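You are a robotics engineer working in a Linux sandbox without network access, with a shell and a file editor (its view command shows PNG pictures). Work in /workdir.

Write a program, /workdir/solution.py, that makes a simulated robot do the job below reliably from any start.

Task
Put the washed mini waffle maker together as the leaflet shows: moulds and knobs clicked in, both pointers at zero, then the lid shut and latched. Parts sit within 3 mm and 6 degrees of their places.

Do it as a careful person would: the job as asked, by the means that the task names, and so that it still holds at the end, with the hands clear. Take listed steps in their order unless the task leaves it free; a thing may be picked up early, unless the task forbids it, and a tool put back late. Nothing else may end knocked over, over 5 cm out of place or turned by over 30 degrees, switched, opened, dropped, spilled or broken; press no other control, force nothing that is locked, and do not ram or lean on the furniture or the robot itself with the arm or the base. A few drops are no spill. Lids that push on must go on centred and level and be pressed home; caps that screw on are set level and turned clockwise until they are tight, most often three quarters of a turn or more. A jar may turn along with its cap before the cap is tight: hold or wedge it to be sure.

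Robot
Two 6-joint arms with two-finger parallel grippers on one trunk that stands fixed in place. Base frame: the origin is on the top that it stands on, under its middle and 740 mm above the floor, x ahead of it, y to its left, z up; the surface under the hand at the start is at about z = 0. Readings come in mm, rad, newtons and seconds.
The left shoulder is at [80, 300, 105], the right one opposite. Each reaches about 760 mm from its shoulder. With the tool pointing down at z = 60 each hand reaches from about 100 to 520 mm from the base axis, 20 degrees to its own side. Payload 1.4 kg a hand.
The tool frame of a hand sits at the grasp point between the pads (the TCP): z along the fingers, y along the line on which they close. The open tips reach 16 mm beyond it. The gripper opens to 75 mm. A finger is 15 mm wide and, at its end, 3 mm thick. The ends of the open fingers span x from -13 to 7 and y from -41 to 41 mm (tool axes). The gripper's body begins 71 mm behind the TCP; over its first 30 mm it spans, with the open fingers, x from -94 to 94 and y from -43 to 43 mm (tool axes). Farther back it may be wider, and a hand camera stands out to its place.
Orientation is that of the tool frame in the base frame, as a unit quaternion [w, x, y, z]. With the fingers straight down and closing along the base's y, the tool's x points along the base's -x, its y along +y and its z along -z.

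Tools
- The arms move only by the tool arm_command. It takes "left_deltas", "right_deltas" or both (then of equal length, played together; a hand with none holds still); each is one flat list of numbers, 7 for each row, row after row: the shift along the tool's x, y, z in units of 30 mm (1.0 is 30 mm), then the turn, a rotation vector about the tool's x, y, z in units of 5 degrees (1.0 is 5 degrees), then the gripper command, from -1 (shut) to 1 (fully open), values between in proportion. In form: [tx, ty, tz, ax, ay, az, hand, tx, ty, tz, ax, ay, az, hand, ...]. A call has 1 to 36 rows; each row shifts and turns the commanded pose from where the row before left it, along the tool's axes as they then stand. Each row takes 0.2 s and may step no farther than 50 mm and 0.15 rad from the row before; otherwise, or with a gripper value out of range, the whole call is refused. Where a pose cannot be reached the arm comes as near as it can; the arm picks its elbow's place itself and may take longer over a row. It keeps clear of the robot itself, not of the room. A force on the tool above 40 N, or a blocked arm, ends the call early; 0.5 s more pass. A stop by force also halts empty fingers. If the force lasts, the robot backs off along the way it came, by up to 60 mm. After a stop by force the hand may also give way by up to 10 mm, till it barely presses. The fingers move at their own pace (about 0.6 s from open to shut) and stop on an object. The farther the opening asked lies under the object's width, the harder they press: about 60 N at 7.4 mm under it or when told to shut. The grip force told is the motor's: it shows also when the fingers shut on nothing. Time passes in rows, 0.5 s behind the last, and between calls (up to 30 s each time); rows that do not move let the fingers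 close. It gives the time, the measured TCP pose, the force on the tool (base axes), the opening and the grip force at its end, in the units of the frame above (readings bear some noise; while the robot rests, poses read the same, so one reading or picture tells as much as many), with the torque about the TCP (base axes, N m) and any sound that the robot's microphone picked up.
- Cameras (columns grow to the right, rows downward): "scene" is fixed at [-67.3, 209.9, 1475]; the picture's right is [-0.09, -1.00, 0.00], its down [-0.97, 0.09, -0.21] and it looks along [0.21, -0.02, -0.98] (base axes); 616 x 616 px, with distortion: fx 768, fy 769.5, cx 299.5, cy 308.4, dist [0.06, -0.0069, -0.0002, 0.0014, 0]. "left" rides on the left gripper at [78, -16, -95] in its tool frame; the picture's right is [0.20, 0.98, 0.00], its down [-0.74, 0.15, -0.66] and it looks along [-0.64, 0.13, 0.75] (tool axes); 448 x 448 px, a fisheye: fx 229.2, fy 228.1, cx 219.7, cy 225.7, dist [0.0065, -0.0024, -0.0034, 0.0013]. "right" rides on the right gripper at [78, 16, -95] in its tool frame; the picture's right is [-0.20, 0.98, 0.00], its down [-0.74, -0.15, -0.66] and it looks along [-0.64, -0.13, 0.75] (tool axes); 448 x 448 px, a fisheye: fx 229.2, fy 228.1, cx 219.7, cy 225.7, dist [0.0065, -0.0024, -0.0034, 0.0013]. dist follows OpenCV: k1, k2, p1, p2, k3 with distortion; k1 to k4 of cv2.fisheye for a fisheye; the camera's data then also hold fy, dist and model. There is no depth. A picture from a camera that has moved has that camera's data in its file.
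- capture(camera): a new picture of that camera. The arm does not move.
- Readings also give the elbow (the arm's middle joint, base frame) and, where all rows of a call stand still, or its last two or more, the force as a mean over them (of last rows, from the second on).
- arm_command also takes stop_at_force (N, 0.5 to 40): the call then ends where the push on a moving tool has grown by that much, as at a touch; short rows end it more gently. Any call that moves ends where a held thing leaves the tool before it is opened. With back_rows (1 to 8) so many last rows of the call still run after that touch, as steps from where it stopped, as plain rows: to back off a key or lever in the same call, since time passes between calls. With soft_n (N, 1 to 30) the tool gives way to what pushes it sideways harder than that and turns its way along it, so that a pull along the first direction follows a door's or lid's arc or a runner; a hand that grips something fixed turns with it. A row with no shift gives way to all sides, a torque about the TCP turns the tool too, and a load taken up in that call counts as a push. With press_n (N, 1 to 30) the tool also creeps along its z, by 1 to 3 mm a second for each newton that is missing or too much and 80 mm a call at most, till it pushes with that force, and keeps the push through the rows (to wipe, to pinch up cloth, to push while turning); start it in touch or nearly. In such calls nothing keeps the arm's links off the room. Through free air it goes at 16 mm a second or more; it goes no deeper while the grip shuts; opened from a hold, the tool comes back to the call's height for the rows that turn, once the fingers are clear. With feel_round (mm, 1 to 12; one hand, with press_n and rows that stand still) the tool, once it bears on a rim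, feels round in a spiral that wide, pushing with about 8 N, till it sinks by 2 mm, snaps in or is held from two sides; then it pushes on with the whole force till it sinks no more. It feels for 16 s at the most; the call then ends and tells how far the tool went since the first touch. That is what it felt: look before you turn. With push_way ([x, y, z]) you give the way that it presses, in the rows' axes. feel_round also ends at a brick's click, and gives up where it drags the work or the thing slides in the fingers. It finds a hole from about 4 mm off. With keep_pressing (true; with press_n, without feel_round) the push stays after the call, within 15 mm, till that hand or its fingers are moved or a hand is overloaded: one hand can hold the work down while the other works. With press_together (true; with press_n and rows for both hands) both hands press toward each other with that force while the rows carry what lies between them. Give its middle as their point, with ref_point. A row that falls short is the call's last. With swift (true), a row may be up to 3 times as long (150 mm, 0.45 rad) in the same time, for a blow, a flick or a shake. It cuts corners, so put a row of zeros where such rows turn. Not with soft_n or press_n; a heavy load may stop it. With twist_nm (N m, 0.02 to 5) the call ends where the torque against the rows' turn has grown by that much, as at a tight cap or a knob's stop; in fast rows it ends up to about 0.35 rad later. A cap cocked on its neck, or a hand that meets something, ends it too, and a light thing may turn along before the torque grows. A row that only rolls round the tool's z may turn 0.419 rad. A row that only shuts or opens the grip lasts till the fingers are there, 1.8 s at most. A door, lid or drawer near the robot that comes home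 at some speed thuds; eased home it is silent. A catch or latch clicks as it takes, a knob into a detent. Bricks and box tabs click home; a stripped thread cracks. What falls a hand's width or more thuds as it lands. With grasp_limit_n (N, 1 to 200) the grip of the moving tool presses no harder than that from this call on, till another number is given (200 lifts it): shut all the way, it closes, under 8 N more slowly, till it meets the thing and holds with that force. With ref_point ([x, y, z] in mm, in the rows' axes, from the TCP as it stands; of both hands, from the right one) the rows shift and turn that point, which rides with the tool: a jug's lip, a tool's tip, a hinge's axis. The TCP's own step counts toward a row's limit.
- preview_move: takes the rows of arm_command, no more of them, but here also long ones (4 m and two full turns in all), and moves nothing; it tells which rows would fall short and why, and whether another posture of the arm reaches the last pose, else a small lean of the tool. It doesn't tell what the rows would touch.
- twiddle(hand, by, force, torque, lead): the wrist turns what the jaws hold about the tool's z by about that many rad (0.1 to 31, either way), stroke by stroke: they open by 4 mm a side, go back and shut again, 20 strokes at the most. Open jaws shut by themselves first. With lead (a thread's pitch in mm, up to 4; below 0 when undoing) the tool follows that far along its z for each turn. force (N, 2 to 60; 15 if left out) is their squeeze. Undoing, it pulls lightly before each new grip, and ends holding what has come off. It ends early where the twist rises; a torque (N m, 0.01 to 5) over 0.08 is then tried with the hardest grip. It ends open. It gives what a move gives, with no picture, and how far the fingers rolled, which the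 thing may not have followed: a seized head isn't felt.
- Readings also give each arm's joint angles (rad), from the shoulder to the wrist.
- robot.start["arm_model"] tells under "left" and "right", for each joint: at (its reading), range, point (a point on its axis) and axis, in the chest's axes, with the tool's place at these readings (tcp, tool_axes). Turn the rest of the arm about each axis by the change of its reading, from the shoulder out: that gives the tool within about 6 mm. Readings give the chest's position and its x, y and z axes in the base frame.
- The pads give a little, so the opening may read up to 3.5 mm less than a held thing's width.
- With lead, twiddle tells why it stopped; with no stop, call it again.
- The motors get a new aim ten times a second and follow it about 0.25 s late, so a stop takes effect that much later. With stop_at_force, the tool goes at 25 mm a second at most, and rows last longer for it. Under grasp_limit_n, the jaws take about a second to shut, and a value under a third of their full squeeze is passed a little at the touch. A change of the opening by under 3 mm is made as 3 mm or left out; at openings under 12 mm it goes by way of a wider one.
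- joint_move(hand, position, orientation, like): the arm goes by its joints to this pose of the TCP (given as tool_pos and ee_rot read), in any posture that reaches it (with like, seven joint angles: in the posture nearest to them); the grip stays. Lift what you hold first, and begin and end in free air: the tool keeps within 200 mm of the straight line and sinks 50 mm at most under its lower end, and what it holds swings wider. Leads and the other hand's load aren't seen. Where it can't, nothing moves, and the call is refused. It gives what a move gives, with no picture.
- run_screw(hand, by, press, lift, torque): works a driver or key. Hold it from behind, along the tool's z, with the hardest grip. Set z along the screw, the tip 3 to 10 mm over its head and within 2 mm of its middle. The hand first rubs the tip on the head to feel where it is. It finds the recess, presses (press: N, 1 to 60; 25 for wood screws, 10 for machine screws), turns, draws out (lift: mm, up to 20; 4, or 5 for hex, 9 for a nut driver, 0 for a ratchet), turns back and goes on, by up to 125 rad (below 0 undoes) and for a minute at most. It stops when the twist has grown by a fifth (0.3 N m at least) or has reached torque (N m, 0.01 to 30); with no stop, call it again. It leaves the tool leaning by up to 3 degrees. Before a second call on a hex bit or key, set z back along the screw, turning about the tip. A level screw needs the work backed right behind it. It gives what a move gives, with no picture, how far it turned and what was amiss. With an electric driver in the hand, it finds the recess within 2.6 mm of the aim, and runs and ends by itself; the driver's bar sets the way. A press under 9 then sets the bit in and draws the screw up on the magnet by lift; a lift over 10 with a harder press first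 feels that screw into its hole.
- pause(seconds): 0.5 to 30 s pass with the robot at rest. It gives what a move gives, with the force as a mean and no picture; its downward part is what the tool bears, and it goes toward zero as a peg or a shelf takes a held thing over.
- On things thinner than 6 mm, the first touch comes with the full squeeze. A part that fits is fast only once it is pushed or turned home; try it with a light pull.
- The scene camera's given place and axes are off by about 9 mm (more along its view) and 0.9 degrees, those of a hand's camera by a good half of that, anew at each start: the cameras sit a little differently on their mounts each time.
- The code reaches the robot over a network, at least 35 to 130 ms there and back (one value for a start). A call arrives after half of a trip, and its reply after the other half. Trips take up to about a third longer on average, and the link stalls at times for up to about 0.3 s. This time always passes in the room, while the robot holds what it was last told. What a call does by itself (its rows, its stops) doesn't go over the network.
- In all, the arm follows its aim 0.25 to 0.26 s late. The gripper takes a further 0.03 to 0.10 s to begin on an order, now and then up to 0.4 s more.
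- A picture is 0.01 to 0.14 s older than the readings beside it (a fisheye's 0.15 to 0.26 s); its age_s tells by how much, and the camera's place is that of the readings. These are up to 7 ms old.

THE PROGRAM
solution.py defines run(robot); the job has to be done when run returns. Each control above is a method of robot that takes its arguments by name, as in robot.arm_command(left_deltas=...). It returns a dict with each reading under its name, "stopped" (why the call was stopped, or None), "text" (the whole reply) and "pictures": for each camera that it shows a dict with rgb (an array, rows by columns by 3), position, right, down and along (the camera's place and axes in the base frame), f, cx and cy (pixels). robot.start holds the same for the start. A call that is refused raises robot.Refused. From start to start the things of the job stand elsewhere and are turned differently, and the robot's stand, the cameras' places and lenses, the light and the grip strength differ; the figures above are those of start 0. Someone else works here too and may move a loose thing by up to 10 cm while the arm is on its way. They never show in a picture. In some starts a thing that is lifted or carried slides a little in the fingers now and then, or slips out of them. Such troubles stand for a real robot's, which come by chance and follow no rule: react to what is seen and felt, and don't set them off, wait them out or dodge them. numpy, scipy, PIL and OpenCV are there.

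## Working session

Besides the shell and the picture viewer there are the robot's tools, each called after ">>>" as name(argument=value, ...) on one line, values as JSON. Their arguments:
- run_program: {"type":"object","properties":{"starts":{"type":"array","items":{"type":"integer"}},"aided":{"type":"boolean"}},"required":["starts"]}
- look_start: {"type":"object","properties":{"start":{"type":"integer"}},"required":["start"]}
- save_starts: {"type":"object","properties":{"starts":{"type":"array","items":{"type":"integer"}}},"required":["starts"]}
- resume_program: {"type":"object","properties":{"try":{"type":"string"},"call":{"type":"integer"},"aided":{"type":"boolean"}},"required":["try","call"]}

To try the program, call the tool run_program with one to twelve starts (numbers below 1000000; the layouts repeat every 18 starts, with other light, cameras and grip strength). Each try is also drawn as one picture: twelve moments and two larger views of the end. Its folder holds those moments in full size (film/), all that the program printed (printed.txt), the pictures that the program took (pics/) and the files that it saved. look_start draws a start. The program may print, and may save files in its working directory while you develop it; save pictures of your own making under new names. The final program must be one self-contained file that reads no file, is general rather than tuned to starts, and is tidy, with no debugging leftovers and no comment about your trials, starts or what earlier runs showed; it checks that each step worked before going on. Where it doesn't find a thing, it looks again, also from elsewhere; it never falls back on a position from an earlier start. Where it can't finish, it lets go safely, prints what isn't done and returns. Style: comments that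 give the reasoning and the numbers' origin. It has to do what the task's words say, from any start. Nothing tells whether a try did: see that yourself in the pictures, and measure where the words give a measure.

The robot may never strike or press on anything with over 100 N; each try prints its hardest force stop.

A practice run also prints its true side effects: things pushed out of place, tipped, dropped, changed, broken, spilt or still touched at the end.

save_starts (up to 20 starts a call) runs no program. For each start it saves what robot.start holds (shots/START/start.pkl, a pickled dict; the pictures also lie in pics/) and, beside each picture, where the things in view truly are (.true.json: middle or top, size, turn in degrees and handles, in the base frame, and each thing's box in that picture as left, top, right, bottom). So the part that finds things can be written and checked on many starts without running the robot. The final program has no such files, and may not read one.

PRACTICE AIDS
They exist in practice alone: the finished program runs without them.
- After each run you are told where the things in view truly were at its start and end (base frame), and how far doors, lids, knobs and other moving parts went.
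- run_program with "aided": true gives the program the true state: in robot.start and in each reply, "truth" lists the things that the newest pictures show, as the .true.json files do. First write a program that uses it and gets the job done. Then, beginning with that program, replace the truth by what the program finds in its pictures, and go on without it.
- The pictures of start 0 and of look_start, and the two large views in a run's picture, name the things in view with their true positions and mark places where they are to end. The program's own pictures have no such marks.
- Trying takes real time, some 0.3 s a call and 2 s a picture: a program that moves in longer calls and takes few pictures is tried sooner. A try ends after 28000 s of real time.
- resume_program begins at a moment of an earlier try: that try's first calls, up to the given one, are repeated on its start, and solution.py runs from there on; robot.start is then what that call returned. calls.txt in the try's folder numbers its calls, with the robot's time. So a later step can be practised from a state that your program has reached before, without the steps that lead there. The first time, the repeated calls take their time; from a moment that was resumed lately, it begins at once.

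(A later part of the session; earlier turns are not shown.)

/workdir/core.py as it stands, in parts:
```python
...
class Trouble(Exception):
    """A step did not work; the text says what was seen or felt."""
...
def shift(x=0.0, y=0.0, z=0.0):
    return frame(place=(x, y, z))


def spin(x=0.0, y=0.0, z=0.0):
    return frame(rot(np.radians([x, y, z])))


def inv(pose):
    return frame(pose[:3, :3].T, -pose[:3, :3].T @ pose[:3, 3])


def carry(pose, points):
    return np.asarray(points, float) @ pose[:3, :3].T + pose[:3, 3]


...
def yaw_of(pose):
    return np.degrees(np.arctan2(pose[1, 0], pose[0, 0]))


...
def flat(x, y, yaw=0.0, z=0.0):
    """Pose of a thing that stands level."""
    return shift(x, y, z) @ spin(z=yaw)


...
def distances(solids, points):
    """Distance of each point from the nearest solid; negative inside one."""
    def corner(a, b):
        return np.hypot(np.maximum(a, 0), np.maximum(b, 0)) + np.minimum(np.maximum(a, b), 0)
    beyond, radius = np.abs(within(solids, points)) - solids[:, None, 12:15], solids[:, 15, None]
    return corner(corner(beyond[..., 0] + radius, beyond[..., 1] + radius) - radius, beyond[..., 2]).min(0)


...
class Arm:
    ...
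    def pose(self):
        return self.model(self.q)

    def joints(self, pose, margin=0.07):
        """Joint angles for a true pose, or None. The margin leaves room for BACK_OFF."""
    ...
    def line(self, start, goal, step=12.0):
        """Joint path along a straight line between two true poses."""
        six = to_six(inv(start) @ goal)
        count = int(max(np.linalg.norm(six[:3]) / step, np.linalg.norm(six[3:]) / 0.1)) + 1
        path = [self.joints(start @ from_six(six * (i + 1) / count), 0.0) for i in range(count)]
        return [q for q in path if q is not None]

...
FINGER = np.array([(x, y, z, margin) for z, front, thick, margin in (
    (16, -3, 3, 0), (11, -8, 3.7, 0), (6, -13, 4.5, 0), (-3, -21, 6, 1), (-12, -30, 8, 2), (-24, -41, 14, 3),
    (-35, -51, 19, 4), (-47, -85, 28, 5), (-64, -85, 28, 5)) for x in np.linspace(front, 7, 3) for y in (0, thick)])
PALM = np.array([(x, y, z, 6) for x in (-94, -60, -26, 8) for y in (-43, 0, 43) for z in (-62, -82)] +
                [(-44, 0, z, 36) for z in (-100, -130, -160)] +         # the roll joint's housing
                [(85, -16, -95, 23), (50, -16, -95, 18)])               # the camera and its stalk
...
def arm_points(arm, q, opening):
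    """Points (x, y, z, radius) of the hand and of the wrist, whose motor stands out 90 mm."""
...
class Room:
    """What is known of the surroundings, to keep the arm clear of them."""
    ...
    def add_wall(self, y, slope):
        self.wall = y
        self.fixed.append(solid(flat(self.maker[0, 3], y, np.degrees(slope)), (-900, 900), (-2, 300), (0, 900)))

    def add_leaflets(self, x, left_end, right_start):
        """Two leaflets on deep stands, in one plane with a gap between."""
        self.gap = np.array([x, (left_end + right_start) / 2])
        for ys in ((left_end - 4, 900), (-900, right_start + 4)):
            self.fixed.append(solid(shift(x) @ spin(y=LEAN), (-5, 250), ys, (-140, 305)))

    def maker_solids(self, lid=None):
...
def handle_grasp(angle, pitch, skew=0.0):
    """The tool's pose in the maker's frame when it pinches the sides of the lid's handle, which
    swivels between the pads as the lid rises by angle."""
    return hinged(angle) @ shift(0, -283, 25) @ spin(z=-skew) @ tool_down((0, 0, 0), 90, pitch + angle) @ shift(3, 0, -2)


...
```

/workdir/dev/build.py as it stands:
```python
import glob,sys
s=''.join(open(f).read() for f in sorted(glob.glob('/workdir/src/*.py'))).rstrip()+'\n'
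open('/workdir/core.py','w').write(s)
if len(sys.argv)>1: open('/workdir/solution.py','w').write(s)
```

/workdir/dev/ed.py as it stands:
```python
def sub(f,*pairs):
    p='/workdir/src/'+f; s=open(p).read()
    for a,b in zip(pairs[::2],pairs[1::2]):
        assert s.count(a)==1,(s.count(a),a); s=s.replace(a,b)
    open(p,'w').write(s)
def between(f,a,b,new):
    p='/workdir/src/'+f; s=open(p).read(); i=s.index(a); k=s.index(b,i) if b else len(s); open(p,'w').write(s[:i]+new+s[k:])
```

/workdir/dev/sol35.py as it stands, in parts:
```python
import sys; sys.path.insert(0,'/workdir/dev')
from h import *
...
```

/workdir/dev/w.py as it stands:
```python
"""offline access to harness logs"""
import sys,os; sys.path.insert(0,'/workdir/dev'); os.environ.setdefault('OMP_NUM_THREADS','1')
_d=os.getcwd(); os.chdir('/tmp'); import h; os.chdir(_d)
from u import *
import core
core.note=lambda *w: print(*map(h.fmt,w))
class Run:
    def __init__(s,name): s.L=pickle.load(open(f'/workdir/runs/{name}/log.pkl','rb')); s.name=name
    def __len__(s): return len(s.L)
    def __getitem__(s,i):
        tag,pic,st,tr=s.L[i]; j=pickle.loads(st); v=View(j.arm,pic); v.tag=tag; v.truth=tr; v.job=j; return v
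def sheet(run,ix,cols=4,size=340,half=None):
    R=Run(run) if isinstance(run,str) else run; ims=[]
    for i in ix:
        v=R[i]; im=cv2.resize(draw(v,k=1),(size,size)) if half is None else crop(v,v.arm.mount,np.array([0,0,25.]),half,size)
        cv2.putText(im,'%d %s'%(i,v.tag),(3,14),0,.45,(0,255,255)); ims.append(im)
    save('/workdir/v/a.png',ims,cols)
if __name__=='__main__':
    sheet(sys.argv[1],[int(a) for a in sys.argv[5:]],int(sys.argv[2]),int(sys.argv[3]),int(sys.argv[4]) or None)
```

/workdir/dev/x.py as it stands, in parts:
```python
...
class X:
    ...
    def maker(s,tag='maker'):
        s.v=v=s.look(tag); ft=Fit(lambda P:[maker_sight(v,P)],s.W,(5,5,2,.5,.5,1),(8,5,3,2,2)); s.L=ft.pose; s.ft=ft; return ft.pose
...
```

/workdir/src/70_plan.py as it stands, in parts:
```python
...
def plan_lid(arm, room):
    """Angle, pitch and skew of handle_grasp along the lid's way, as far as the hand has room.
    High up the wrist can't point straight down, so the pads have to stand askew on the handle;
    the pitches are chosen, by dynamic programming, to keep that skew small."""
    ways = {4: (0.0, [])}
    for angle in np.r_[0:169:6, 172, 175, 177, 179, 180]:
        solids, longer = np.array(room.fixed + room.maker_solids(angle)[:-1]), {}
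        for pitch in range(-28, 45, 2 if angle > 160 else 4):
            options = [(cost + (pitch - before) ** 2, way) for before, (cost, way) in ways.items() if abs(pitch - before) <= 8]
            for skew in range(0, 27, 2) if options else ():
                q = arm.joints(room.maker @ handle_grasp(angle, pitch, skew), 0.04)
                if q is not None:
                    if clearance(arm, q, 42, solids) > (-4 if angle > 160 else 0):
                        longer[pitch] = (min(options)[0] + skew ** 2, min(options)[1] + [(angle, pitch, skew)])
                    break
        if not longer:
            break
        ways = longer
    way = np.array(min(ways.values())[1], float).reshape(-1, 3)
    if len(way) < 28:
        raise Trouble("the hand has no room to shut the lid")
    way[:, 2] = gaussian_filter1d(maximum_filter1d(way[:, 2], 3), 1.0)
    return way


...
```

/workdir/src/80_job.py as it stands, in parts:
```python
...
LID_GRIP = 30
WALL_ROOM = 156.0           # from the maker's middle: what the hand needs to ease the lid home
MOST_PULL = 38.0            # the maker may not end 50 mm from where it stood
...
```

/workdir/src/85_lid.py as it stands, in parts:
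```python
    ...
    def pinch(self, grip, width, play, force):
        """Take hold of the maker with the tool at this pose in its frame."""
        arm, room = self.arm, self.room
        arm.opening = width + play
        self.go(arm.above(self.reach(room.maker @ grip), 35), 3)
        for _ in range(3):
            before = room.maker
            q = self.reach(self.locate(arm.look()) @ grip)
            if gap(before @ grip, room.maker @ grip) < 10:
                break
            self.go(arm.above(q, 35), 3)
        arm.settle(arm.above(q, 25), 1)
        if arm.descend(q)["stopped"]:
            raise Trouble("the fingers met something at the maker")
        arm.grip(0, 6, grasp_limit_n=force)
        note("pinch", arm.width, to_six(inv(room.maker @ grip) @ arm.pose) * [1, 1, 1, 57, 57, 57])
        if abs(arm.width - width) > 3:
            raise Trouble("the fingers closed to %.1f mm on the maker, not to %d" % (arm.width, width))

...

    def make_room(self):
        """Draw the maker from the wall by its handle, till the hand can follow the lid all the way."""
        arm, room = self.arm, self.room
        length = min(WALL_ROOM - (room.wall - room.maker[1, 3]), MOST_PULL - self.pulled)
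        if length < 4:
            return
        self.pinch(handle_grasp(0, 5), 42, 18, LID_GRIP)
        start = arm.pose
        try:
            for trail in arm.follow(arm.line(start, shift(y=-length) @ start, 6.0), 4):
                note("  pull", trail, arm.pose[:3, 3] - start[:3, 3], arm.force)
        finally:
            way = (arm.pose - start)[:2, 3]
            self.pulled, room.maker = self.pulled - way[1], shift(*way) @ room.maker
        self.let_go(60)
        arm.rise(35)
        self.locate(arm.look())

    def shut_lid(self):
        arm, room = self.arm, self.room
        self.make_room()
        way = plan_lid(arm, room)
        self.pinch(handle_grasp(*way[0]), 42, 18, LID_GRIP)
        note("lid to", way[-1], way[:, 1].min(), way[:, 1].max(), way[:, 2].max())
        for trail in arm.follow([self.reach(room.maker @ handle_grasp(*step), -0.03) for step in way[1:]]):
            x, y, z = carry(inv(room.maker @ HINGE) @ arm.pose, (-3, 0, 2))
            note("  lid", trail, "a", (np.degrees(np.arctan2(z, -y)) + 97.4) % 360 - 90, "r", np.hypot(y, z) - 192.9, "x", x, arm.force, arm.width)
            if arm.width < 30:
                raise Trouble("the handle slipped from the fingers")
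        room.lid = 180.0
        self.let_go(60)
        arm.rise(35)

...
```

```bash
cd /workdir && cat > dev/t38.py <<'E'
from w import *
R=Run('027_start27'); v=R[len(R)-1]; j=v.job; arm=j.arm
for M,w in ((flat(375,370,9),520),(flat(419,370,2),515),(flat(410,490,-3),646)):
    room=Room(arm.foot); room.maker=M; room.add_wall(w,0); room.add_leaflets(M[0,3]+125,250,30)
    for t,ps in ((0,(-16,-8,-4,0,4,12)),(90,(-20,0,20)),(180,(24,28,32,36))):
      for p in ps:
        solids=np.array(room.fixed+room.maker_solids(t)[:-1])
        d=next((d for d in range(0,40,2) if arm.joints(M@handle_grasp(t,p,d),0.04) is not None),None)
        if d is None: continue
        q=arm.joints(M@handle_grasp(t,p,d),0.04); P=arm_points(arm,q,42)
        D=np.array([distances(s[None],P[:,:3])-P[:,3] for s in solids]); k=D.min(1).argsort()[:2]
        print(t,p,d,[(int(a),D[a].min().round(1),int(D[a].argmin())) for a in k])
E
python dev/t38.py; python -c "
from core import *
print(len(FINGER),len(PALM))"
```

```text
0 -16 2 [(9, np.float64(-8.0), 25), (10, np.float64(52.0), 43)]
0 -8 4 [(9, np.float64(-3.9), 25), (10, np.float64(59.7), 43)]
0 -4 6 [(9, np.float64(-1.9), 25), (10, np.float64(65.2), 43)]
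0 0 6 [(9, np.float64(-0.0), 25), (10, np.float64(68.1), 43)]
0 4 8 [(9, np.float64(0.3), 19), (5, np.float64(67.1), 101)]
0 12 12 [(9, np.float64(-0.3), 19), (5, np.float64(61.6), 101)]
90 -20 12 [(9, np.float64(4.6), 1), (10, np.float64(104.0), 1)]
90 0 16 [(9, np.float64(2.4), 1), (10, np.float64(103.7), 1)]
90 20 26 [(9, np.float64(-2.9), 5), (10, np.float64(104.5), 5)]
180 24 0 [(3, np.float64(-19.5), 108), (9, np.float64(-0.2), 89)]
180 28 0 [(3, np.float64(-12.8), 108), (9, np.float64(-1.5), 35)]
180 32 0 [(9, np.float64(-7.4), 135), (3, np.float64(-6.1), 97)]
180 36 0 [(9, np.float64(-16.3), 135), (3, np.float64(-0.1), 97)]
0 -16 0 [(9, np.float64(-8.0), 25), (10, np.float64(48.9), 43)]
0 -8 0 [(9, np.float64(-3.9), 25), (10, np.float64(54.2), 43)]
0 -4 0 [(9, np.float64(-1.9), 25), (10, np.float64(57.5), 43)]
0 0 0 [(9, np.float64(-0.0), 25), (10, np.float64(61.1), 43)]
0 4 2 [(9, np.float64(1.8), 25), (10, np.float64(67.0), 43)]
0 12 4 [(9, np.float64(3.1), 19), (10, np.float64(76.5), 43)]
90 -20 14 [(9, np.float64(3.9), 1), (10, np.float64(104.1), 1)]
90 0 16 [(9, np.float64(2.4), 1), (10, np.float64(103.7), 1)]
90 20 22 [(9, np.float64(-1.9), 5), (10, np.float64(103.7), 5)]
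180 24 0 [(3, np.float64(-21.1), 108), (9, np.float64(-0.2), 89)]
180 28 0 [(3, np.float64(-14.3), 108), (9, np.float64(-1.5), 89)]
180 32 0 [(9, np.float64(-7.4), 135), (3, np.float64(-7.3), 108)]
180 36 0 [(9, np.float64(-16.3), 135), (3, np.float64(-0.8), 97)]
0 -16 0 [(9, np.float64(-8.0), 25), (10, np.float64(48.9), 43)]
0 -8 0 [(9, np.float64(-3.9), 25), (10, np.float64(54.2), 43)]
0 -4 0 [(9, np.float64(-1.9), 25), (10, np.float64(57.5), 43)]
0 0 0 [(9, np.float64(-0.0), 25), (10, np.float64(61.1), 43)]
0 4 0 [(9, np.float64(1.8), 25), (10, np.float64(65.1), 43)]
0 12 0 [(9, np.float64(4.9), 19), (10, np.float64(73.7), 43)]
90 -20 26 [(9, np.float64(0.2), 1), (3, np.float64(92.5), 137)]
90 0 18 [(9, np.float64(1.8), 5), (10, np.float64(103.8), 1)]
90 20 14 [(9, np.float64(0.6), 5), (10, np.float64(102.6), 5)]
180 24 0 [(3, np.float64(-10.7), 112), (9, np.float64(-0.2), 89)]
180 28 0 [(3, np.float64(-3.9), 112), (9, np.float64(-1.5), 89)]
180 32 0 [(9, np.float64(-7.4), 135), (3, np.float64(3.1), 112)]
180 36 0 [(9, np.float64(-16.3), 135), (3, np.float64(9.5), 43)]
54 29
```

```bash
cd /workdir && cat > /tmp/e2.py <<'E'
import sys; sys.path.insert(0,'/workdir/dev')
from ed import *
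sub('70_plan.py','(-4 if angle > 160 else 0)','(-5 if angle > 160 else -2)','''    if len(way) < 28:
        raise Trouble("the hand has no room to shut the lid")
''','''    if not len(way):
        raise Trouble("the fingers have no room at the lid's handle")
''','''    way[:, 2] = gaussian_filter1d(maximum_filter1d(way[:, 2], 3), 1.0)''','''    way[1:, 2] = gaussian_filter1d(maximum_filter1d(way[:, 2], 3), 1.0)[1:]''')
between('85_lid.py','    def make_room','        try:','''    def make_room(self):
        """Draw the maker from the wall by its handle, and square it to the wall, till the hand has room."""
        arm, room = self.arm, self.room
        length = min(WALL_ROOM - (room.wall - room.maker[1, 3]), MOST_PULL - self.pulled)
        if length < 4:
            return
        grip = handle_grasp(*plan_lid(arm, room)[0])
        self.pinch(grip, 42, 18, LID_GRIP)
        start, yaw = arm.pose, yaw_of(room.maker)
        goal = shift(y=-length) @ room.maker @ spin(z=-max(yaw, 0)) @ handle_grasp(0, 4)
''')
sub('85_lid.py','arm.line(start, shift(y=-length) @ start, 6.0)','arm.line(start, goal, 6.0)',
'''            way = (arm.pose - start)[:2, 3]
            self.pulled, room.maker = self.pulled - way[1], shift(*way) @ room.maker
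''','''            # The maker trails its handle like a cart, so the way across turns it.
            x, y = carry(inv(room.maker), [start[:3, 3], arm.pose[:3, 3]]).T[:2]
            moved_by = flat(0, y[1] - y[0], np.degrees((x[0] - x[1]) / y[0]))
            self.pulled, room.maker = self.pulled - moved_by[1, 3], room.maker @ moved_by
''',
'''        way = plan_lid(arm, room)
''','''        way = plan_lid(arm, room)
        if way[-1, 0] < 160:
            raise Trouble("the hand has no room to shut the lid")
''','abs(arm.width - width) > 3','abs(arm.width - width) > 4')
sub('80_job.py','WALL_ROOM = 156.0','WALL_ROOM = 158.0')
E
python /tmp/e2.py; python dev/build.py; python dev/t37.py
```

```text
[375. 370.] 150.0 3.3613667488098145
[[  0   6  12  18  24  30  36  42  48  54  60  66  72  78  84  90  96 102 108 114 120 126 132 138 144 150 156 162 168 172 175 177]
 [ -4  -8 -12 -16 -20 -24 -28 -28 -28 -28 -28 -28 -28 -28 -28 -28 -24 -20 -16 -12  -8  -4   0   4   8  12  20  24  28  30  32  32]
 [  6   5   4   3   2   1   0   0   0   0   1   3   5   8  10  12  13  14  14  14  14  14  13  12   9   6   2   0   0   0   0   0]]
[419. 370.] 145.0 5.238712787628174
[[  0   6  12  18  24  30  36  42  48  54  60  66  72  78  84  90  96 102 108 114 120 126 132 138 144 150 156 162 168 172 175]
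 [  0  -4  -8 -12 -16 -20 -24 -28 -28 -28 -28 -28 -28 -28 -24 -20 -16 -12  -8  -4   0   4   8  12  16  20  24  26  28  32  32]
 [  0   0   0   0   0   0   0   0   0   2   5   8  11  13  14  15  16  16  16  16  16  16  16  15  13   8   3   1   0   0   0]]
[387. 470.] 150.0 4.260890007019043
[[  0   6  12  18  24  30  36  42  48  54  60  66  72  78  84  90  96 102 108 114 120 126 132 138 144 150 156 162 168 172 175]
 [  0  -4  -8 -12 -16 -20 -24 -24 -24 -24 -24 -24 -20 -16 -12  -8  -4   0   4   8  12  16  20  24  28  28  28  28  30  32  32]
 [  0   0   0   0   0   0   0   0   2   5   8  11  14  15  16  17  18  18  18  18  17  16  15  13   8   3   1   0   0   0   0]]
[410. 490.] 156.0 5.033063888549805
[[  0   6  12  18  24  30  36  42  48  54  60  66  72  78  84  90  96 102 108 114 120 126 132 138 144 150 156 162 168 172 175 177 179 180]
 [  4   4   4   4   4   4   4   8  12  16  20  24  28  32  36  40  44  44  44  44  40  40  40  40  40  40  40  38  36  34  32  30  30  30]
 [  0   0   0   0   0   1   3   5   8  10  11  12  12  12  12  12  11  10   8   5   3   1   0   0   0   0   0   0   0   0   0   0   0   0]]
```

>>> run_program(starts=[16,14,8,7], aided=true)

```text
start 16: the program ran to its end; ended at 207 s after 69 calls; force stops 0; side effects: none; picture: runs/029_start16/film.png
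truly, at the start (base frame, mm): mini waffle maker middle [391.0, 408.0, 28.0], turned -92.0 degrees; drip trough middle [213.0, 355.0, 8.0], turned -102.0 degrees; drip trough middle [265.0, 199.0, 8.0], turned -92.0 degrees; corner cup middle [304.0, 124.0, 8.0], turned -94.0 degrees; corner cup middle [237.0, 135.0, 8.0], turned -88.0 degrees; corner cup middle [323.0, 60.0, 8.0], turned -95.0 degrees; corner cup middle [521.0, 79.0, 8.0], turned -86.0 degrees; mini mould middle [135.0, 34.0, 7.0], turned -72.0 degrees; mini mould middle [225.0, -7.0, 7.0], turned -89.0 degrees; mini mould middle [339.0, -16.0, 7.0], turned -81.0 degrees; mini mould middle [337.0, -101.0, 7.0], turned -91.0 degrees; mini mould middle [431.0, -14.0, 7.0], turned -85.0 degrees; mini mould middle [412.0, -99.0, 7.0], turned -79.0 degrees; mini mould middle [403.0, 70.0, 7.0], turned -58.0 degrees; mini mould middle [562.0, -50.0, 7.0], turned -104.0 degrees; heat knob middle [117.0, 176.0, 9.0], turned -118.0 degrees
truly, at the end (base frame, mm): mini waffle maker middle [391.0, 408.0, 28.0], turned -92.0 degrees; drip trough middle [213.0, 355.0, 8.0], turned -102.0 degrees; drip trough middle [265.0, 199.0, 8.0], turned -92.0 degrees; corner cup middle [304.0, 124.0, 8.0], turned -94.0 degrees; corner cup middle [237.0, 135.0, 8.0], turned -88.0 degrees; corner cup middle [323.0, 60.0, 8.0], turned -95.0 degrees; corner cup middle [521.0, 79.0, 8.0], turned -86.0 degrees; mini mould middle [135.0, 34.0, 7.0], turned -72.0 degrees; mini mould middle [225.0, -7.0, 7.0], turned -89.0 degrees; mini mould middle [339.0, -16.0, 7.0], turned -81.0 degrees; mini mould middle [337.0, -101.0, 7.0], turned -91.0 degrees; mini mould middle [431.0, -14.0, 7.0], turned -85.0 degrees; mini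 mould middle [412.0, -99.0, 7.0], turned -79.0 degrees; mini mould middle [403.0, 70.0, 7.0], turned -58.0 degrees; mini mould middle [562.0, -50.0, 7.0], turned -104.0 degrees; heat knob middle [120.0, 166.0, 9.0], turned -118.0 degrees
Traceback (most recent call last):
  File "/workdir/dev/h.py", line 43, in session
    try: body(j)
         ~~~~^^^
  File "solution.py", line 6, in body
    j.install(k,s); mark(j,k.name)
    ~~~~~~~~~^^^^^
  File "/workdir/core.py", line 1490, in install
    raise Trouble("a %s is not in its seat" % kind.name)
core.Trouble: a heat knob is not in its seat

real 197 cpu 45 pics 29

start 14: the program ran to its end; ended at 313 s after 152 calls; force stops 0; side effects: none; picture: runs/029_start14/film.png
truly, at the start (base frame, mm): mini waffle maker middle [391.0, 471.0, 28.0], turned -90.0 degrees; drip trough middle [167.0, 386.0, 8.0], turned -78.0 degrees; drip trough middle [263.0, 252.0, 8.0], turned -81.0 degrees; corner cup middle [221.0, 405.0, 8.0], turned -70.0 degrees; corner cup middle [201.0, 315.0, 8.0], turned -119.0 degrees; corner cup middle [332.0, 154.0, 8.0], turned -80.0 degrees; corner cup middle [534.0, 141.0, 8.0], turned -106.0 degrees; mini mould middle [142.0, 183.0, 7.0], turned -77.0 degrees; mini mould middle [144.0, 80.0, 7.0], turned -105.0 degrees; mini mould middle [278.0, 80.0, 7.0], turned -91.0 degrees; mini mould middle [305.0, 9.0, 7.0], turned -88.0 degrees; mini mould middle [423.0, 116.0, 7.0], turned -82.0 degrees; mini mould middle [421.0, 0.0, 7.0], turned -94.0 degrees; mini mould middle [633.0, 125.0, 7.0], turned -84.0 degrees; mini mould middle [539.0, 4.0, 7.0], turned -85.0 degrees; heat knob middle [227.0, 178.0, 9.0], turned -55.0 degrees
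truly, at the end (base frame, mm): mini waffle maker middle [365.0, 500.0, 28.0], turned -91.0 degrees; drip trough middle [167.0, 386.0, 8.0], turned -78.0 degrees; drip trough middle [263.0, 252.0, 8.0], turned -81.0 degrees; corner cup middle [221.0, 405.0, 8.0], turned -70.0 degrees; corner cup middle [201.0, 315.0, 8.0], turned -119.0 degrees; corner cup middle [332.0, 154.0, 8.0], turned -80.0 degrees; corner cup middle [534.0, 141.0, 8.0], turned -106.0 degrees; mini mould middle [142.0, 183.0, 7.0], turned -77.0 degrees; mini mould middle [144.0, 80.0, 7.0], turned -105.0 degrees; mini mould middle [278.0, 80.0, 7.0], turned -91.0 degrees; mini mould middle [305.0, 9.0, 7.0], turned -88.0 degrees; mini mould middle [423.0, 116.0, 7.0], turned -82.0 degrees; mini mould middle [421.0, 0.0, 7.0], turned -94.0 degrees; mini mould middle [633.0, 125.0, 7.0], turned -84.0 degrees; mini mould middle [539.0, 4.0, 7.0], turned -85.0 degrees; heat knob middle [261.0, 558.0, 46.0], turned -94.0 degrees
ore.py", line 1593, in shut_lid
    for trail in arm.follow([self.reach(room.maker @ handle_grasp(*step), -0.03) for step in way[1:]]):
                 ~~~~~~~~~~^^^^^^^^^^^^^^^^^^^^^^^^^^^^^^^^^^^^^^^^^^^^^^^^^^^^^^^^^^^^^^^^^^^^^^^^^^^
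  File "/workdir/core.py", line 348, in follow
    self.move(list(np.linspace(self.q_aim, q + friction + lead, 4)[1:]))
    ~~~~~~~~~^^^^^^^^^^^^^^^^^^^^^^^^^^^^^^^^^^^^^^^^^^^^^^^^^^^^^^^^^^^
  File "/workdir/core.py", line 282, in move
    raise Trouble("the %s arm was stopped: %s" % (self.hand, reply["stopped"]))
core.Trouble: the left arm was stopped: stopped in row 2 (left hand): the held thing left the tool; the commanded pose is now the measured one

real 337 cpu 39 pics 27

start 8: the program ran to its end; ended at 404 s after 216 calls; force stops 0; side effects: none; picture: runs/029_start8/film.png
truly, at the start (base frame, mm): mini waffle maker middle [374.0, 480.0, 28.0], turned -84.0 degrees; drip trough middle [195.0, 428.0, 8.0], turned -88.0 degrees; drip trough middle [162.0, 248.0, 8.0], turned -79.0 degrees; corner cup middle [124.0, 453.0, 8.0], turned -54.0 degrees; corner cup middle [247.0, 281.0, 8.0], turned -65.0 degrees; corner cup middle [243.0, 225.0, 8.0], turned -84.0 degrees; corner cup middle [492.0, 127.0, 8.0], turned -119.0 degrees; mini mould middle [143.0, 110.0, 7.0], turned -68.0 degrees; mini mould middle [256.0, 39.0, 7.0], turned -88.0 degrees; mini mould middle [343.0, 93.0, 7.0], turned -95.0 degrees; mini mould middle [347.0, -3.0, 7.0], turned -92.0 degrees; mini mould middle [419.0, 112.0, 7.0], turned -79.0 degrees; mini mould middle [428.0, 1.0, 7.0], turned -91.0 degrees; mini mould middle [572.0, 82.0, 7.0], turned -97.0 degrees; mini mould middle [580.0, -10.0, 7.0], turned -92.0 degrees; heat knob middle [211.0, 122.0, 9.0], turned -90.0 degrees
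truly, at the end (base frame, mm): mini waffle maker middle [379.0, 464.0, 28.0], turned -93.0 degrees; drip trough middle [195.0, 428.0, 8.0], turned -88.0 degrees; drip trough middle [162.0, 248.0, 8.0], turned -79.0 degrees; corner cup middle [124.0, 453.0, 8.0], turned -54.0 degrees; corner cup middle [247.0, 281.0, 8.0], turned -65.0 degrees; corner cup middle [243.0, 225.0, 8.0], turned -84.0 degrees; corner cup middle [492.0, 127.0, 8.0], turned -119.0 degrees; mini mould middle [143.0, 110.0, 7.0], turned -68.0 degrees; mini mould middle [256.0, 39.0, 7.0], turned -88.0 degrees; mini mould middle [343.0, 93.0, 7.0], turned -95.0 degrees; mini mould middle [347.0, -3.0, 7.0], turned -92.0 degrees; mini mould middle [419.0, 112.0, 7.0], turned -79.0 degrees; mini mould middle [428.0, 1.0, 7.0], turned -91.0 degrees; mini mould middle [572.0, 82.0, 7.0], turned -97.0 degrees; mini mould middle [580.0, -10.0, 7.0], turned -92.0 degrees; heat knob middle [276.0, 525.0, 46.0], turned -93.0 degrees
real 439 cpu 39 pics 32

start 7: the program ran to its end; ended at 309 s after 145 calls; force stops 0; side effects: none; picture: runs/029_start7/film.png
truly, at the start (base frame, mm): mini waffle maker middle [354.0, 390.0, 28.0], turned -81.0 degrees; drip trough middle [267.0, 227.0, 8.0], turned -90.0 degrees; drip trough middle [266.0, 131.0, 8.0], turned -96.0 degrees; corner cup middle [173.0, 211.0, 8.0], turned -67.0 degrees; corner cup middle [200.0, 114.0, 8.0], turned -92.0 degrees; corner cup middle [327.0, 80.0, 8.0], turned -68.0 degrees; corner cup middle [495.0, 82.0, 8.0], turned -100.0 degrees; mini mould middle [149.0, 14.0, 7.0], turned -92.0 degrees; mini mould middle [146.0, -82.0, 7.0], turned -103.0 degrees; mini mould middle [254.0,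 -40.0, 7.0], turned -61.0 degrees; mini mould middle [338.0, -56.0, 7.0], turned -104.0 degrees; mini mould middle [425.0, -12.0, 7.0], turned -81.0 degrees; mini mould middle [418.0, -96.0, 7.0], turned -90.0 degrees; mini mould middle [576.0, -35.0, 7.0], turned -90.0 degrees; mini mould middle [491.0, -96.0, 7.0], turned -87.0 degrees; heat knob middle [215.0, 36.0, 9.0], turned -57.0 degrees
truly, at the end (base frame, mm): mini waffle maker middle [356.0, 385.0, 28.0], turned -84.0 degrees; drip trough middle [267.0, 227.0, 8.0], turned -90.0 degrees; drip trough middle [266.0, 131.0, 8.0], turned -96.0 degrees; corner cup middle [173.0, 211.0, 8.0], turned -67.0 degrees; corner cup middle [200.0, 114.0, 8.0], turned -92.0 degrees; corner cup middle [327.0, 80.0, 8.0], turned -68.0 degrees; corner cup middle [495.0, 82.0, 8.0], turned -100.0 degrees; mini mould middle [149.0, 14.0, 7.0], turned -92.0 degrees; mini mould middle [146.0, -82.0, 7.0], turned -103.0 degrees; mini mould middle [254.0, -40.0, 7.0], turned -61.0 degrees; mini mould middle [338.0, -56.0, 7.0], turned -104.0 degrees; mini mould middle [425.0, -12.0, 7.0], turned -81.0 degrees; mini mould middle [418.0, -96.0, 7.0], turned -90.0 degrees; mini mould middle [576.0, -35.0, 7.0], turned -90.0 degrees; mini mould middle [491.0, -96.0, 7.0], turned -87.0 degrees; heat knob middle [244.0, 429.0, 46.0], turned -84.0 degrees
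n body
    j.latch(); mark(j,'latch')
    ~~~~~~~^^
  File "/workdir/core.py", line 1606, in latch
    self.pinch(flap_grasp(0), 30, 12, 30)
    ~~~~~~~~~~^^^^^^^^^^^^^^^^^^^^^^^^^^^
  File "/workdir/core.py", line 1511, in pinch
    self.go(arm.above(self.reach(room.maker @ grip), 35), 3)
    ~~~~~~~^^^^^^^^^^^^^^^^^^^^^^^^^^^^^^^^^^^^^^^^^^^^^^^^^
  File "/workdir/core.py", line 1207, in go
    arm.settle(q, tolerance, up[1:] + best[1] + down[-2::-1])
    ~~~~~~~~~~^^^^^^^^^^^^^^^^^^^^^^^^^^^^^^^^^^^^^^^^^^^^^^^
  File "/workdir/core.py", line 328, in settle
    raise Trouble("the %s hand stays %.0f mm from its aim" % (self.hand, miss))
core.Trouble: the left hand stays 55 mm from its aim

real 324 cpu 36 pics 28
```

```bash
cd /workdir && for s in 8 7; do echo == $s; cut -c1-150 runs/029_start$s/notes.txt | tail -n +3 | grep -v "refit\|held"; done
```

```text
== 8
31 p14 (drip 160.00 246.00 1.80) (moul 142.00 108.00 1.40) (heat 210.00 120.00 1.50) (corn 399.00 212.00 0.20) (moul 257.00 37.00 2.00) (moul 348.00 -
31 p14 STATE x t 74.80
33 p15 heat knob [-130.    46.6] from [211.2 118.9] cost 10.50 pitch 5.00
38 p16   gripped 25.90 [-0.9 -0.8  1.8  0.  -0.2 -0. ]
40 p17   maker 0.93 128 [ 1.8  0.5 -0.4 -0.2  0.  -0.3] [1.1 0.6 0.7]
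42 p18   maker 0.93 115 [-0.2 -0.  -0.7 -0.2 -0.  -0. ] [0.9 0.5 0.6]
46 p18   down [-0.8  0.1  0.5 -0.1  0.3  0.1]
47 p18   press 12 [-0.3  0.7 -0.7 -0.   0.3  0.4] 0
48 p18   press 20 [-0.2  1.2 -1.6  0.4 -0.1  0.6] 0
49 p18   press 25 [-0.7  0.8 -2.7  0.5 -0.1  0.6] 1
55 p18 STATE heat knob t 143.90
57 p19 timer knob [-130.   -46.6] from [286.7 181.8] cost 2.77 pitch 5.00
62 p20   gripped 25.90 [ 0.3  0.5  0.6  0.3 -0.4  0.2]
64 p21   maker 0.94 167 [-0.4  0.  -0.2  0.1  0.1  0.2] [0.4 0.2 0.3]
66 p22   maker 0.94 160 [ 0.  -0.1 -0.2  0.1  0.1  0.1] [0.4 0.2 0.3]
70 p22   down [-0.4  0.3  1.   0.4  0.1  0.1]
71 p22   press 12 [-0.   0.5 -1.2  0.4  0.3  0.2] 0
72 p22   press 20 [-0.2  0.  -2.3  0.5  0.3  0.2] 1
78 p22 STATE timer knob t 190.90
80 p23   maker 1.00 31 [-0.  -1.1 -0.4 -0.1  0.2  0.1] [6.  2.8 0.8]
84 p23 pinch 41.80 [ 0.4  0.6 -2.3 -0.3 -0.2 -0.1]
85 p23   pull 5.17 [-0.1 -0.3  0.7] [8.3 0.7 2.1]
86 p23   pull 4.83 [-0.3 -0.6  0.5] [9.4 1.6 1.4]
87 p23   pull 3.10 [-1.6 -1.8  0.3] [10.1  2.4  1.6]
88 p23   pull 5.95 [-3.6 -3.1 -0.4] [8.8 2.2 1.6]
89 p23   pull 4.70 [-4.6 -3.7 -0.4] [8.1 2.9 0.8]
90 p23   pull 3.62 [-5.6 -4.3 -0.2] [6.  3.9 0.5]
91 p23   pull 4.31 [-9.2 -7.2 -0.7] [9.  3.7 1. ]
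92 p23   pull 3.87 [-9.6 -7.4 -0.7] [8.5 3.1 1.6]
93 p23   pull 6.32 [-12.   -9.   -0.8] [7.6 3.3 1.6]
94 p23   pull 4.13 [-13.9 -10.1  -1. ] [8.2 4.5 1.8]
95 p23   pull 3.50 [-14.4 -10.5  -0.9] [10.7  2.3  2.6]
96 p23   pull 4.16 [-18.3 -13.2  -1.2] [8.7 4.4 1.4]
97 p23   pull 3.72 [-18.7 -13.5  -0.9] [10.1  3.9  1.9]
98 p23   pull 4.04 [-22.8 -16.3  -1.4] [9.7 4.  2. ]
99 p23   pull 3.31 [-23.6 -16.6  -1.4] [10.   5.1  1.7]
100 p23   pull 3.17 [-28.3 -19.7  -1.5] [9.  5.8 1.3]
108 p24   maker 0.83 49 [ 3.2  2.1 -1.9 -0.4  0.2 -0.5] [2.  1.5 0.5]
110 p25   maker 1.00 31 [ 0.6 -0.7 -0.8 -0.1  0.3 -0.2] [2.4 2.8 0.8]
113 p25 pinch 41.80 [ 0.7 -1.  -2.5 -0.1 -0.2 -0.1]
113 p25 lid to [180.  30.   0.] 0.00 40.00 15.98
114 p25   lid 12.26 a 2.33 r 0.89 x 0.26 [ 1.8  1.6 -8.3] 41.80
115 p25   lid 3.69 a 4.88 r 0.77 x 0.19 [ 1.1  0.8 -8. ] 41.80
116 p25   lid 3.57 a 10.89 r -0.04 x 0.18 [ 0.7  0.5 -7.7] 42.10
117 p25   lid 2.03 a 17.36 r -0.21 x 0.09 [-0.1  0.1 -8. ] 42.10
118 p25   lid 3.70 a 22.86 r -0.14 x 0.05 [ 2.2 -1.1 -8.5] 42.10
119 p25   lid 2.33 a 29.29 r 0.55 x -0.46 [ 1.5 -1.3 -8.2] 42.10
120 p25   lid 4.35 a 35.16 r 1.53 x -3.23 [ 2.1 -1.5 -7.5] 42.10
121 p25   lid 9.03 a 41.23 r 3.42 x -8.22 [ 1.6 -4.1 -6.4] 42.10
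122 p25   lid 11.80 a 46.65 r 4.21 x -10.39 [-0.2 -5.1 -6.2] 42.50
123 p25   lid 10.94 a 47.10 r 4.08 x -10.00 [-0.4 -4.5 -6.2] 42.50
124 p25   lid 10.78 a 47.40 r 3.65 x -10.21 [-1.3 -4.5 -6.1] 42.50
125 p25   lid 10.98 a 52.43 r 3.66 x -9.19 [ 0.1 -5.8 -4.1] 43.90
126 p25   lid 10.57 a 52.66 r 3.63 x -9.06 [-1.3 -5.8 -3.4] 44.30
127 p25   lid 10.08 a 53.08 r 3.82 x -8.96 [ 0.6 -5.6 -1.3] 44.30
128 p25   lid 11.85 a 58.10 r 5.08 x -8.70 [-2.3 -8.  -4.1] 45.70
129 p25   lid 10.55 a 58.93 r 5.14 x -8.54 [-2.8 -7.8 -2.1] 45.70
130 p25   lid 10.33 a 59.02 r 5.03 x -8.45 [-4.9 -7.1 -2. ] 45.70
131 p25   lid 9.21 a 66.46 r 4.43 x -7.84 [-5.4 -7.8 -1.5] 47.20
132 p25   lid 9.09 a 71.11 r 3.99 x -7.57 [-3.3 -7.   0.6] 47.50
133 p25   lid 13.87 a 81.55 r 3.50 x -5.79 [-6.6 -4.9  1.4] 47.90
134 p25   lid 13.46 a 81.46 r 3.39 x -5.60 [-5.1 -3.7  4.1] 47.90
135 p25   lid 13.06 a 81.33 r 3.29 x -5.59 [-2.1 -2.2  9.4] 47.90
136 p25   lid 9.37 a 81.92 r 2.97 x -5.46 [-5.6 -4.7  8.7] 47.90
137 p25   lid 13.92 a 86.18 r 2.19 x -5.09 [-8.7 -6.7 10.4] 48.20
138 p25   lid 12.82 a 86.55 r 2.17 x -5.14 [-8.1 -7.  12.3] 48.20
139 p25   lid 11.73 a 86.88 r 2.09 x -4.97 [-4.6 -8.6 18.8] 48.20
140 p25   lid 21.49 a 102.09 r 4.61 x -2.92 [-3.4 -3.2 12.6] 49.70
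141 p25   lid 27.99 a 104.14 r 3.60 x -1.40 [-6.3 -0.6  9.6] 49.30
142 p25   lid 26.06 a 103.59 r 3.06 x -1.16 [-6.4 -0.1  8. ] 49.30
143 p25   lid 7.17 a 103.82 r 3.23 x -1.36 [-9.9 -0.6  4.4] 49.00
144 p25   lid 5.42 a 106.60 r 2.67 x -0.76 [-10.1  -1.    5.4] 48.20
145 p25   lid 2.04 a 114.48 r 0.84 x 0.58 [-10.4   0.3   4.4] 47.50
146 p25   lid 4.44 a 121.12 r -0.87 x 1.79 [-3.   0.4 10.6] 46.10
147 p25   lid 7.28 a 127.79 r -2.01 x 3.25 [-11.3  -0.1  -1. ] 44.60
148 p25   lid 4.83 a 132.38 r -3.31 x 3.24 [-4.8 -0.5  3.7] 42.80
149 p25   lid 6.00 a 137.24 r -4.14 x 3.69 [-2.5  0.3  5.1] 42.10
150 p25   lid 5.96 a 143.44 r -4.51 x 3.63 [0.7 1.2 5.9] 42.10
151 p25   lid 5.65 a 149.13 r -3.95 x 3.02 [-1.6  0.   4.7] 42.10
152 p25   lid 5.34 a 156.22 r -4.37 x 3.06 [-0.8 -0.3  3.1] 42.10
153 p25   lid 8.76 a 159.78 r -3.83 x 3.05 [ 3.1 -0.3  9. ] 42.10
154 p25   lid 5.66 a 166.85 r -2.76 x 3.32 [-0.4  0.3  7.6] 42.10
155 p25   lid 4.43 a 172.70 r -1.06 x 3.59 [-1.1  0.2  5.3] 42.10
156 p25   lid 4.33 a 174.28 r -0.82 x 3.71 [-2.3 -1.5  4.4] 41.80
157 p25   SOUND ['heard: thud']
157 p25   lid 3.15 a 176.70 r -0.70 x 3.02 [-2.5 -1.8  4.7] 41.80
158 p25   lid 7.84 a 176.80 r -0.56 x 3.03 [ 5.8  0.3 12.5] 41.80
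159 p25   lid 10.78 a 176.86 r -0.50 x 2.93 [ 8.1  0.5 16.4] 41.80
160 p25   lid 10.81 a 176.85 r 0.03 x 2.93 [ 8.7  1.9 18.5] 41.80
161 p25   lid 10.44 a 176.94 r 0.17 x 2.73 [ 4.4 -1.8 17.9] 41.80
167 p25 STATE lid t 326.00
169 p26   knobs 0.86 38 12 [ 0.5 -3.8  0.3  0.1 -0.  -2.2]
171 p27   knobs 0.65 54 1 [ 0.5 -0.6  0.7  0.1  0.  -0.2]
174 p27 pinch 29.90 [-0.3 -0.2 -0.4  0.   0.5 -0.2]
175 p27   flap 3.25 a 1.94 r 0.51 y 0.43 [ 2.   1.4 -4.5] 29.90
176 p27   flap 7.22 a 2.19 r -0.21 y -0.45 [ 0.6  1.5 -5.7] 29.90
177 p27   flap 5.44 a 5.43 r -0.24 y -0.21 [ 1.5  0.  -7.1] 29.90
178 p27   flap 4.55 a 7.14 r -0.11 y -0.10 [  2.5   0.9 -11.2] 29.90
179 p27   flap 6.11 a 12.25 r 0.33 y -0.10 [  1.5   1.1 -10. ] 29.90
180 p27   flap 4.54 a 15.27 r 0.58 y 0.02 [  3.3   0.3 -10.9] 29.90
181 p27   flap 3.21 a 18.01 r 0.96 y 0.31 [ 2.9  0.7 -9.9] 29.90
182 p27   flap 5.91 a 20.65 r 0.40 y -0.34 [  0.2   0.1 -10.7] 29.90
183 p27   flap 4.02 a 24.35 r 0.78 y -0.21 [ 2.   0.8 -9.8] 29.90
184 p27   flap 3.52 a 25.20 r 0.60 y -0.26 [ -2.    1.9 -10.3] 29.90
185 p27   flap 6.55 a 27.37 r 0.61 y -0.50 [-2.9  2.5 -7.9] 29.50
186 p27   flap 5.67 a 29.17 r 0.97 y -0.38 [ -1.7   1.3 -10.8] 29.50
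187 p27   flap 4.82 a 30.68 r 0.73 y -0.35 [-1.6  1.9 -9.3] 29.50
188 p27   flap 5.36 a 37.95 r 1.17 y -0.52 [-3.7  0.7 -7.8] 29.50
189 p27   flap 4.17 a 40.29 r 1.21 y -0.37 [-3.8 -1.  -8.6] 29.50
190 p27   flap 3.83 a 40.93 r 1.17 y -0.35 [-3.3 -0.8 -7.1] 29.50
191 p27   flap 3.92 a 48.92 r 1.25 y -0.46 [-5.8  0.9 -5. ] 29.90
192 p27   flap 2.97 a 59.49 r 1.70 y -0.17 [-7.3 -0.6 -4.3] 29.50
193 p27   flap 2.14 a 69.97 r 1.67 y -0.62 [-8.8 -1.4 -2.5] 29.90
194 p27   flap 3.08 a 76.06 r 2.15 y -0.25 [-9.3 -1.3 -1.3] 29.90
202 p29   push 3.68 [-140.1   -2.4   66.1] [-2.4 -2.5 -0.6]
203 p29   push 1.23 [-135.3   -0.3   68. ] [-2.4 -1.1 -0.5]
204 p29   push 1.07 [-132.3   -0.6   68.4] [-3.  -0.6  0.6]
205 p29   push 1.17 [-128.9   -0.6   69. ] [-3.2 -1.4 -1.1]
206 p29   push 1.12 [-128.1    0.5   68.7] [-2.   0.  -0.1]
207 p29   push 4.71 [-127.1   -0.7   65.2] [-3.5 -2.8 -0.9]
208 p29   push 7.30 [-126.5   -1.7   63.8] [-3.  -1.1 -0.3]
209 p29   push 9.22 [-126.    -1.1   63.7] [-5.8 -1.5 -0.2]
214 p30   knobs 0.81 51 28 [-0.7  0.2  0.3  0.   0.  -0. ]
216 p31 STATE latch t 403.60
== 7
29 p13 (moul 136.00 17.00 1.10) (drip 250.00 231.00 2.30) (corn 185.00 119.00 0.60) (moul 134.00 -82.00 1.50) (moul 410.00 -99.00 1.40) (moul 241.00 -
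29 p13 STATE x t 67.00
31 p14 heat knob [-130.    46.6] from [201.9  38.2] cost 7.44 pitch 5.00
36 p15   gripped 25.80 [ 0.5  0.7  0.7 -0.2 -0.4  0.3]
39 p16   maker 0.89 68 [ 3.4 -0.8 -0.6 -0.2 -0.1 -0.2] [1.1 0.7 0.7]
41 p17   maker 0.95 57 [-0.9 -0.5 -0.9 -0.3  0.  -0.2] [1.3 0.8 0.8]
42 p17   down [-0.5 -0.2  1.4  0.3  0.4  0. ]
43 p17   press 12 [ 0.   1.  -0.5  0.7  0.4  0.3] 0
44 p17   press 20 [-0.1  0.9 -2.1  0.8  0.4  0.5] 1
50 p17 STATE heat knob t 131.10
52 p18 timer knob [-130.   -46.6] from [337.3  18.1] cost 3.03 pitch 5.00
57 p19   gripped 25.20 [ 0.1 -0.2  0.1  0.  -0.3 -0.3]
60 p20   maker 0.87 172 [-0.8  0.9 -0.1 -0.1  0.   0.4] [0.5 0.2 0.3]
62 p21   maker 0.86 170 [-0.3  0.2 -0.4 -0.1  0.1 -0. ] [0.4 0.2 0.2]
65 p21   down [-0.2  0.   0.5  0.   0.1  0.3]
66 p21   press 12 [ 0.1  0.5 -1.2  0.2  0.   0.7] 0
67 p21   press 20 [-0.2  0.2 -2.5  0.3  0.1  0.8] 1
73 p21 STATE timer knob t 176.20
77 p22   maker 1.00 21 [ 0.   0.9 -0.1  0.   0.1 -0.2] [6.  2.6 1.4]
82 p23 pinch 43.40 [ 1.3 -0.2 -5.6  0.2 -0.3 -0.3]
83 p23   pull 5.07 [-0.6 -0.9  0.7] [3.8 0.8 1.2]
84 p23   pull 5.00 [-0.7 -1.3  1.2] [ 6.9 -0.6  1.1]
85 p23   pull 4.80 [-0.8 -1.6  1.2] [ 8.7 -0.4  2.7]
86 p23   pull 9.71 [-1.2 -2.5  1. ] [9.2 0.4 3.3]
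87 p23   pull 8.33 [-2.6 -2.8  0.7] [8.4 0.7 3.5]
88 p23   pull 7.75 [-3.  -3.3  0.6] [7.9 1.4 3.6]
89 p23   pull 8.94 [-6.7 -6.3 -0. ] [8.7 1.3 4.7]
90 p23   pull 8.01 [-7.4 -6.9 -0.2] [5.8 3.8 3.9]
91 p23   pull 5.94 [-9.1 -7.9 -0.6] [4.3 3.6 0.8]
99 p24   maker 1.00 32 [ 0.   3.2 -1.1 -0.4 -0.3  0.3] [6.  2.7 0.8]
101 p25   maker 1.00 21 [ 0.   0.7 -0.6  0.1  0.  -0. ] [6.  2.6 1.4]
106 p26 pinch 43.40 [ 1.4  0.2 -5.5 -0.  -0.1 -0.1]
106 p26 lid to [168.  42.   0.] -28.00 42.00 15.87
107 p26   lid 6.40 a 4.14 r -1.50 x 1.09 [ 6.8 -3.2 -1.7] 42.80
108 p26   lid 8.00 a 9.62 r -1.48 x 0.31 [ 0.7 -2.  -5.8] 42.60
109 p26   lid 5.39 a 16.37 r -0.76 x -0.18 [-1.4 -2.4 -8.4] 42.30
110 p26   lid 1.95 a 23.38 r -0.08 x 0.24 [-2.2 -2.7 -7.7] 42.00
111 p26   lid 0.84 a 29.90 r 0.78 x 0.28 [-0.9 -2.9 -7. ] 42.00
112 p26   lid 1.54 a 35.71 r 1.30 x 0.01 [ 1.  -3.  -7.1] 42.00
113 p26   lid 1.77 a 41.74 r 1.67 x -0.18 [ 0.4 -3.3 -6.5] 42.00
114 p26   lid 2.32 a 48.17 r 2.16 x -0.53 [-1.5 -2.6 -7.8] 42.00
115 p26   lid 2.63 a 53.55 r 2.28 x -0.32 [-2.6 -4.9 -6.8] 42.00
116 p26   lid 3.22 a 59.89 r 3.21 x -0.62 [ 0.9 -4.4 -5.9] 42.00
117 p26   lid 5.72 a 64.62 r 3.68 x -0.33 [ 5.8 -5.  -4.1] 42.00
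118 p26   lid 5.07 a 71.21 r 4.36 x -1.22 [ 7.2 -4.  -3.3] 42.60
119 p26   lid 7.99 a 77.04 r 5.25 x -5.46 [ 8.4 -3.4 -0.1] 43.70
120 p26   lid 8.56 a 82.76 r 5.21 x -5.71 [ 8.8 -3.5  1.3] 44.50
121 p26   lid 7.21 a 88.70 r 3.29 x -4.93 [ 7.  -4.3  1.4] 46.20
122 p26   lid 4.66 a 96.62 r 2.05 x -3.51 [ 4.1 -1.   2.7] 48.20
123 p26   lid 5.91 a 103.32 r 2.64 x -2.64 [-2.3 -1.7 -1.1] 48.70
124 p26   lid 4.87 a 107.34 r 3.05 x -3.09 [-1.2 -2.5 -0.1] 48.70
125 p26   lid 4.63 a 113.58 r 3.59 x -2.59 [-5.4 -3.8  2.3] 48.20
126 p26   lid 14.60 a 124.00 r 4.90 x -1.53 [-4.1 -1.7  1.7] 45.60
127 p26   lid 12.37 a 123.40 r 4.09 x -1.21 [-3.3  0.5  3.4] 45.60
128 p26   lid 11.87 a 123.26 r 3.94 x -1.17 [-1.7  3.3  7.4] 45.60
129 p26   lid 5.43 a 124.83 r 3.62 x -1.24 [-5.4  3.6  6.9] 45.60
130 p26   lid 4.19 a 132.26 r 3.96 x -1.15 [-4.7  3.3  7.3] 45.10
131 p26   lid 9.20 a 140.21 r 5.04 x -0.46 [-2.1  3.7  7.5] 44.00
132 p26   lid 7.18 a 145.21 r 5.79 x 0.33 [-3.8  2.7  5.2] 42.60
133 p26   lid 6.63 a 150.90 r 5.80 x 0.68 [-0.8  4.2  5.1] 41.70
134 p26   lid 6.14 a 156.38 r 5.89 x 1.22 [4.4 6.4 6.4] 41.40
135 p26   lid 6.89 a 161.24 r 6.35 x 1.57 [3.7 7.2 5.3] 41.40
136 p26   lid 6.24 a 167.51 r 5.82 x 1.86 [2.2 8.2 4.3] 41.40
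138 p26   SOUND ['heard: thud']
142 p26 STATE lid t 297.10
144 p27   knobs 0.82 37 13 [-0.5 -2.7 -0.2  0.  -0.1 -1.4]
```

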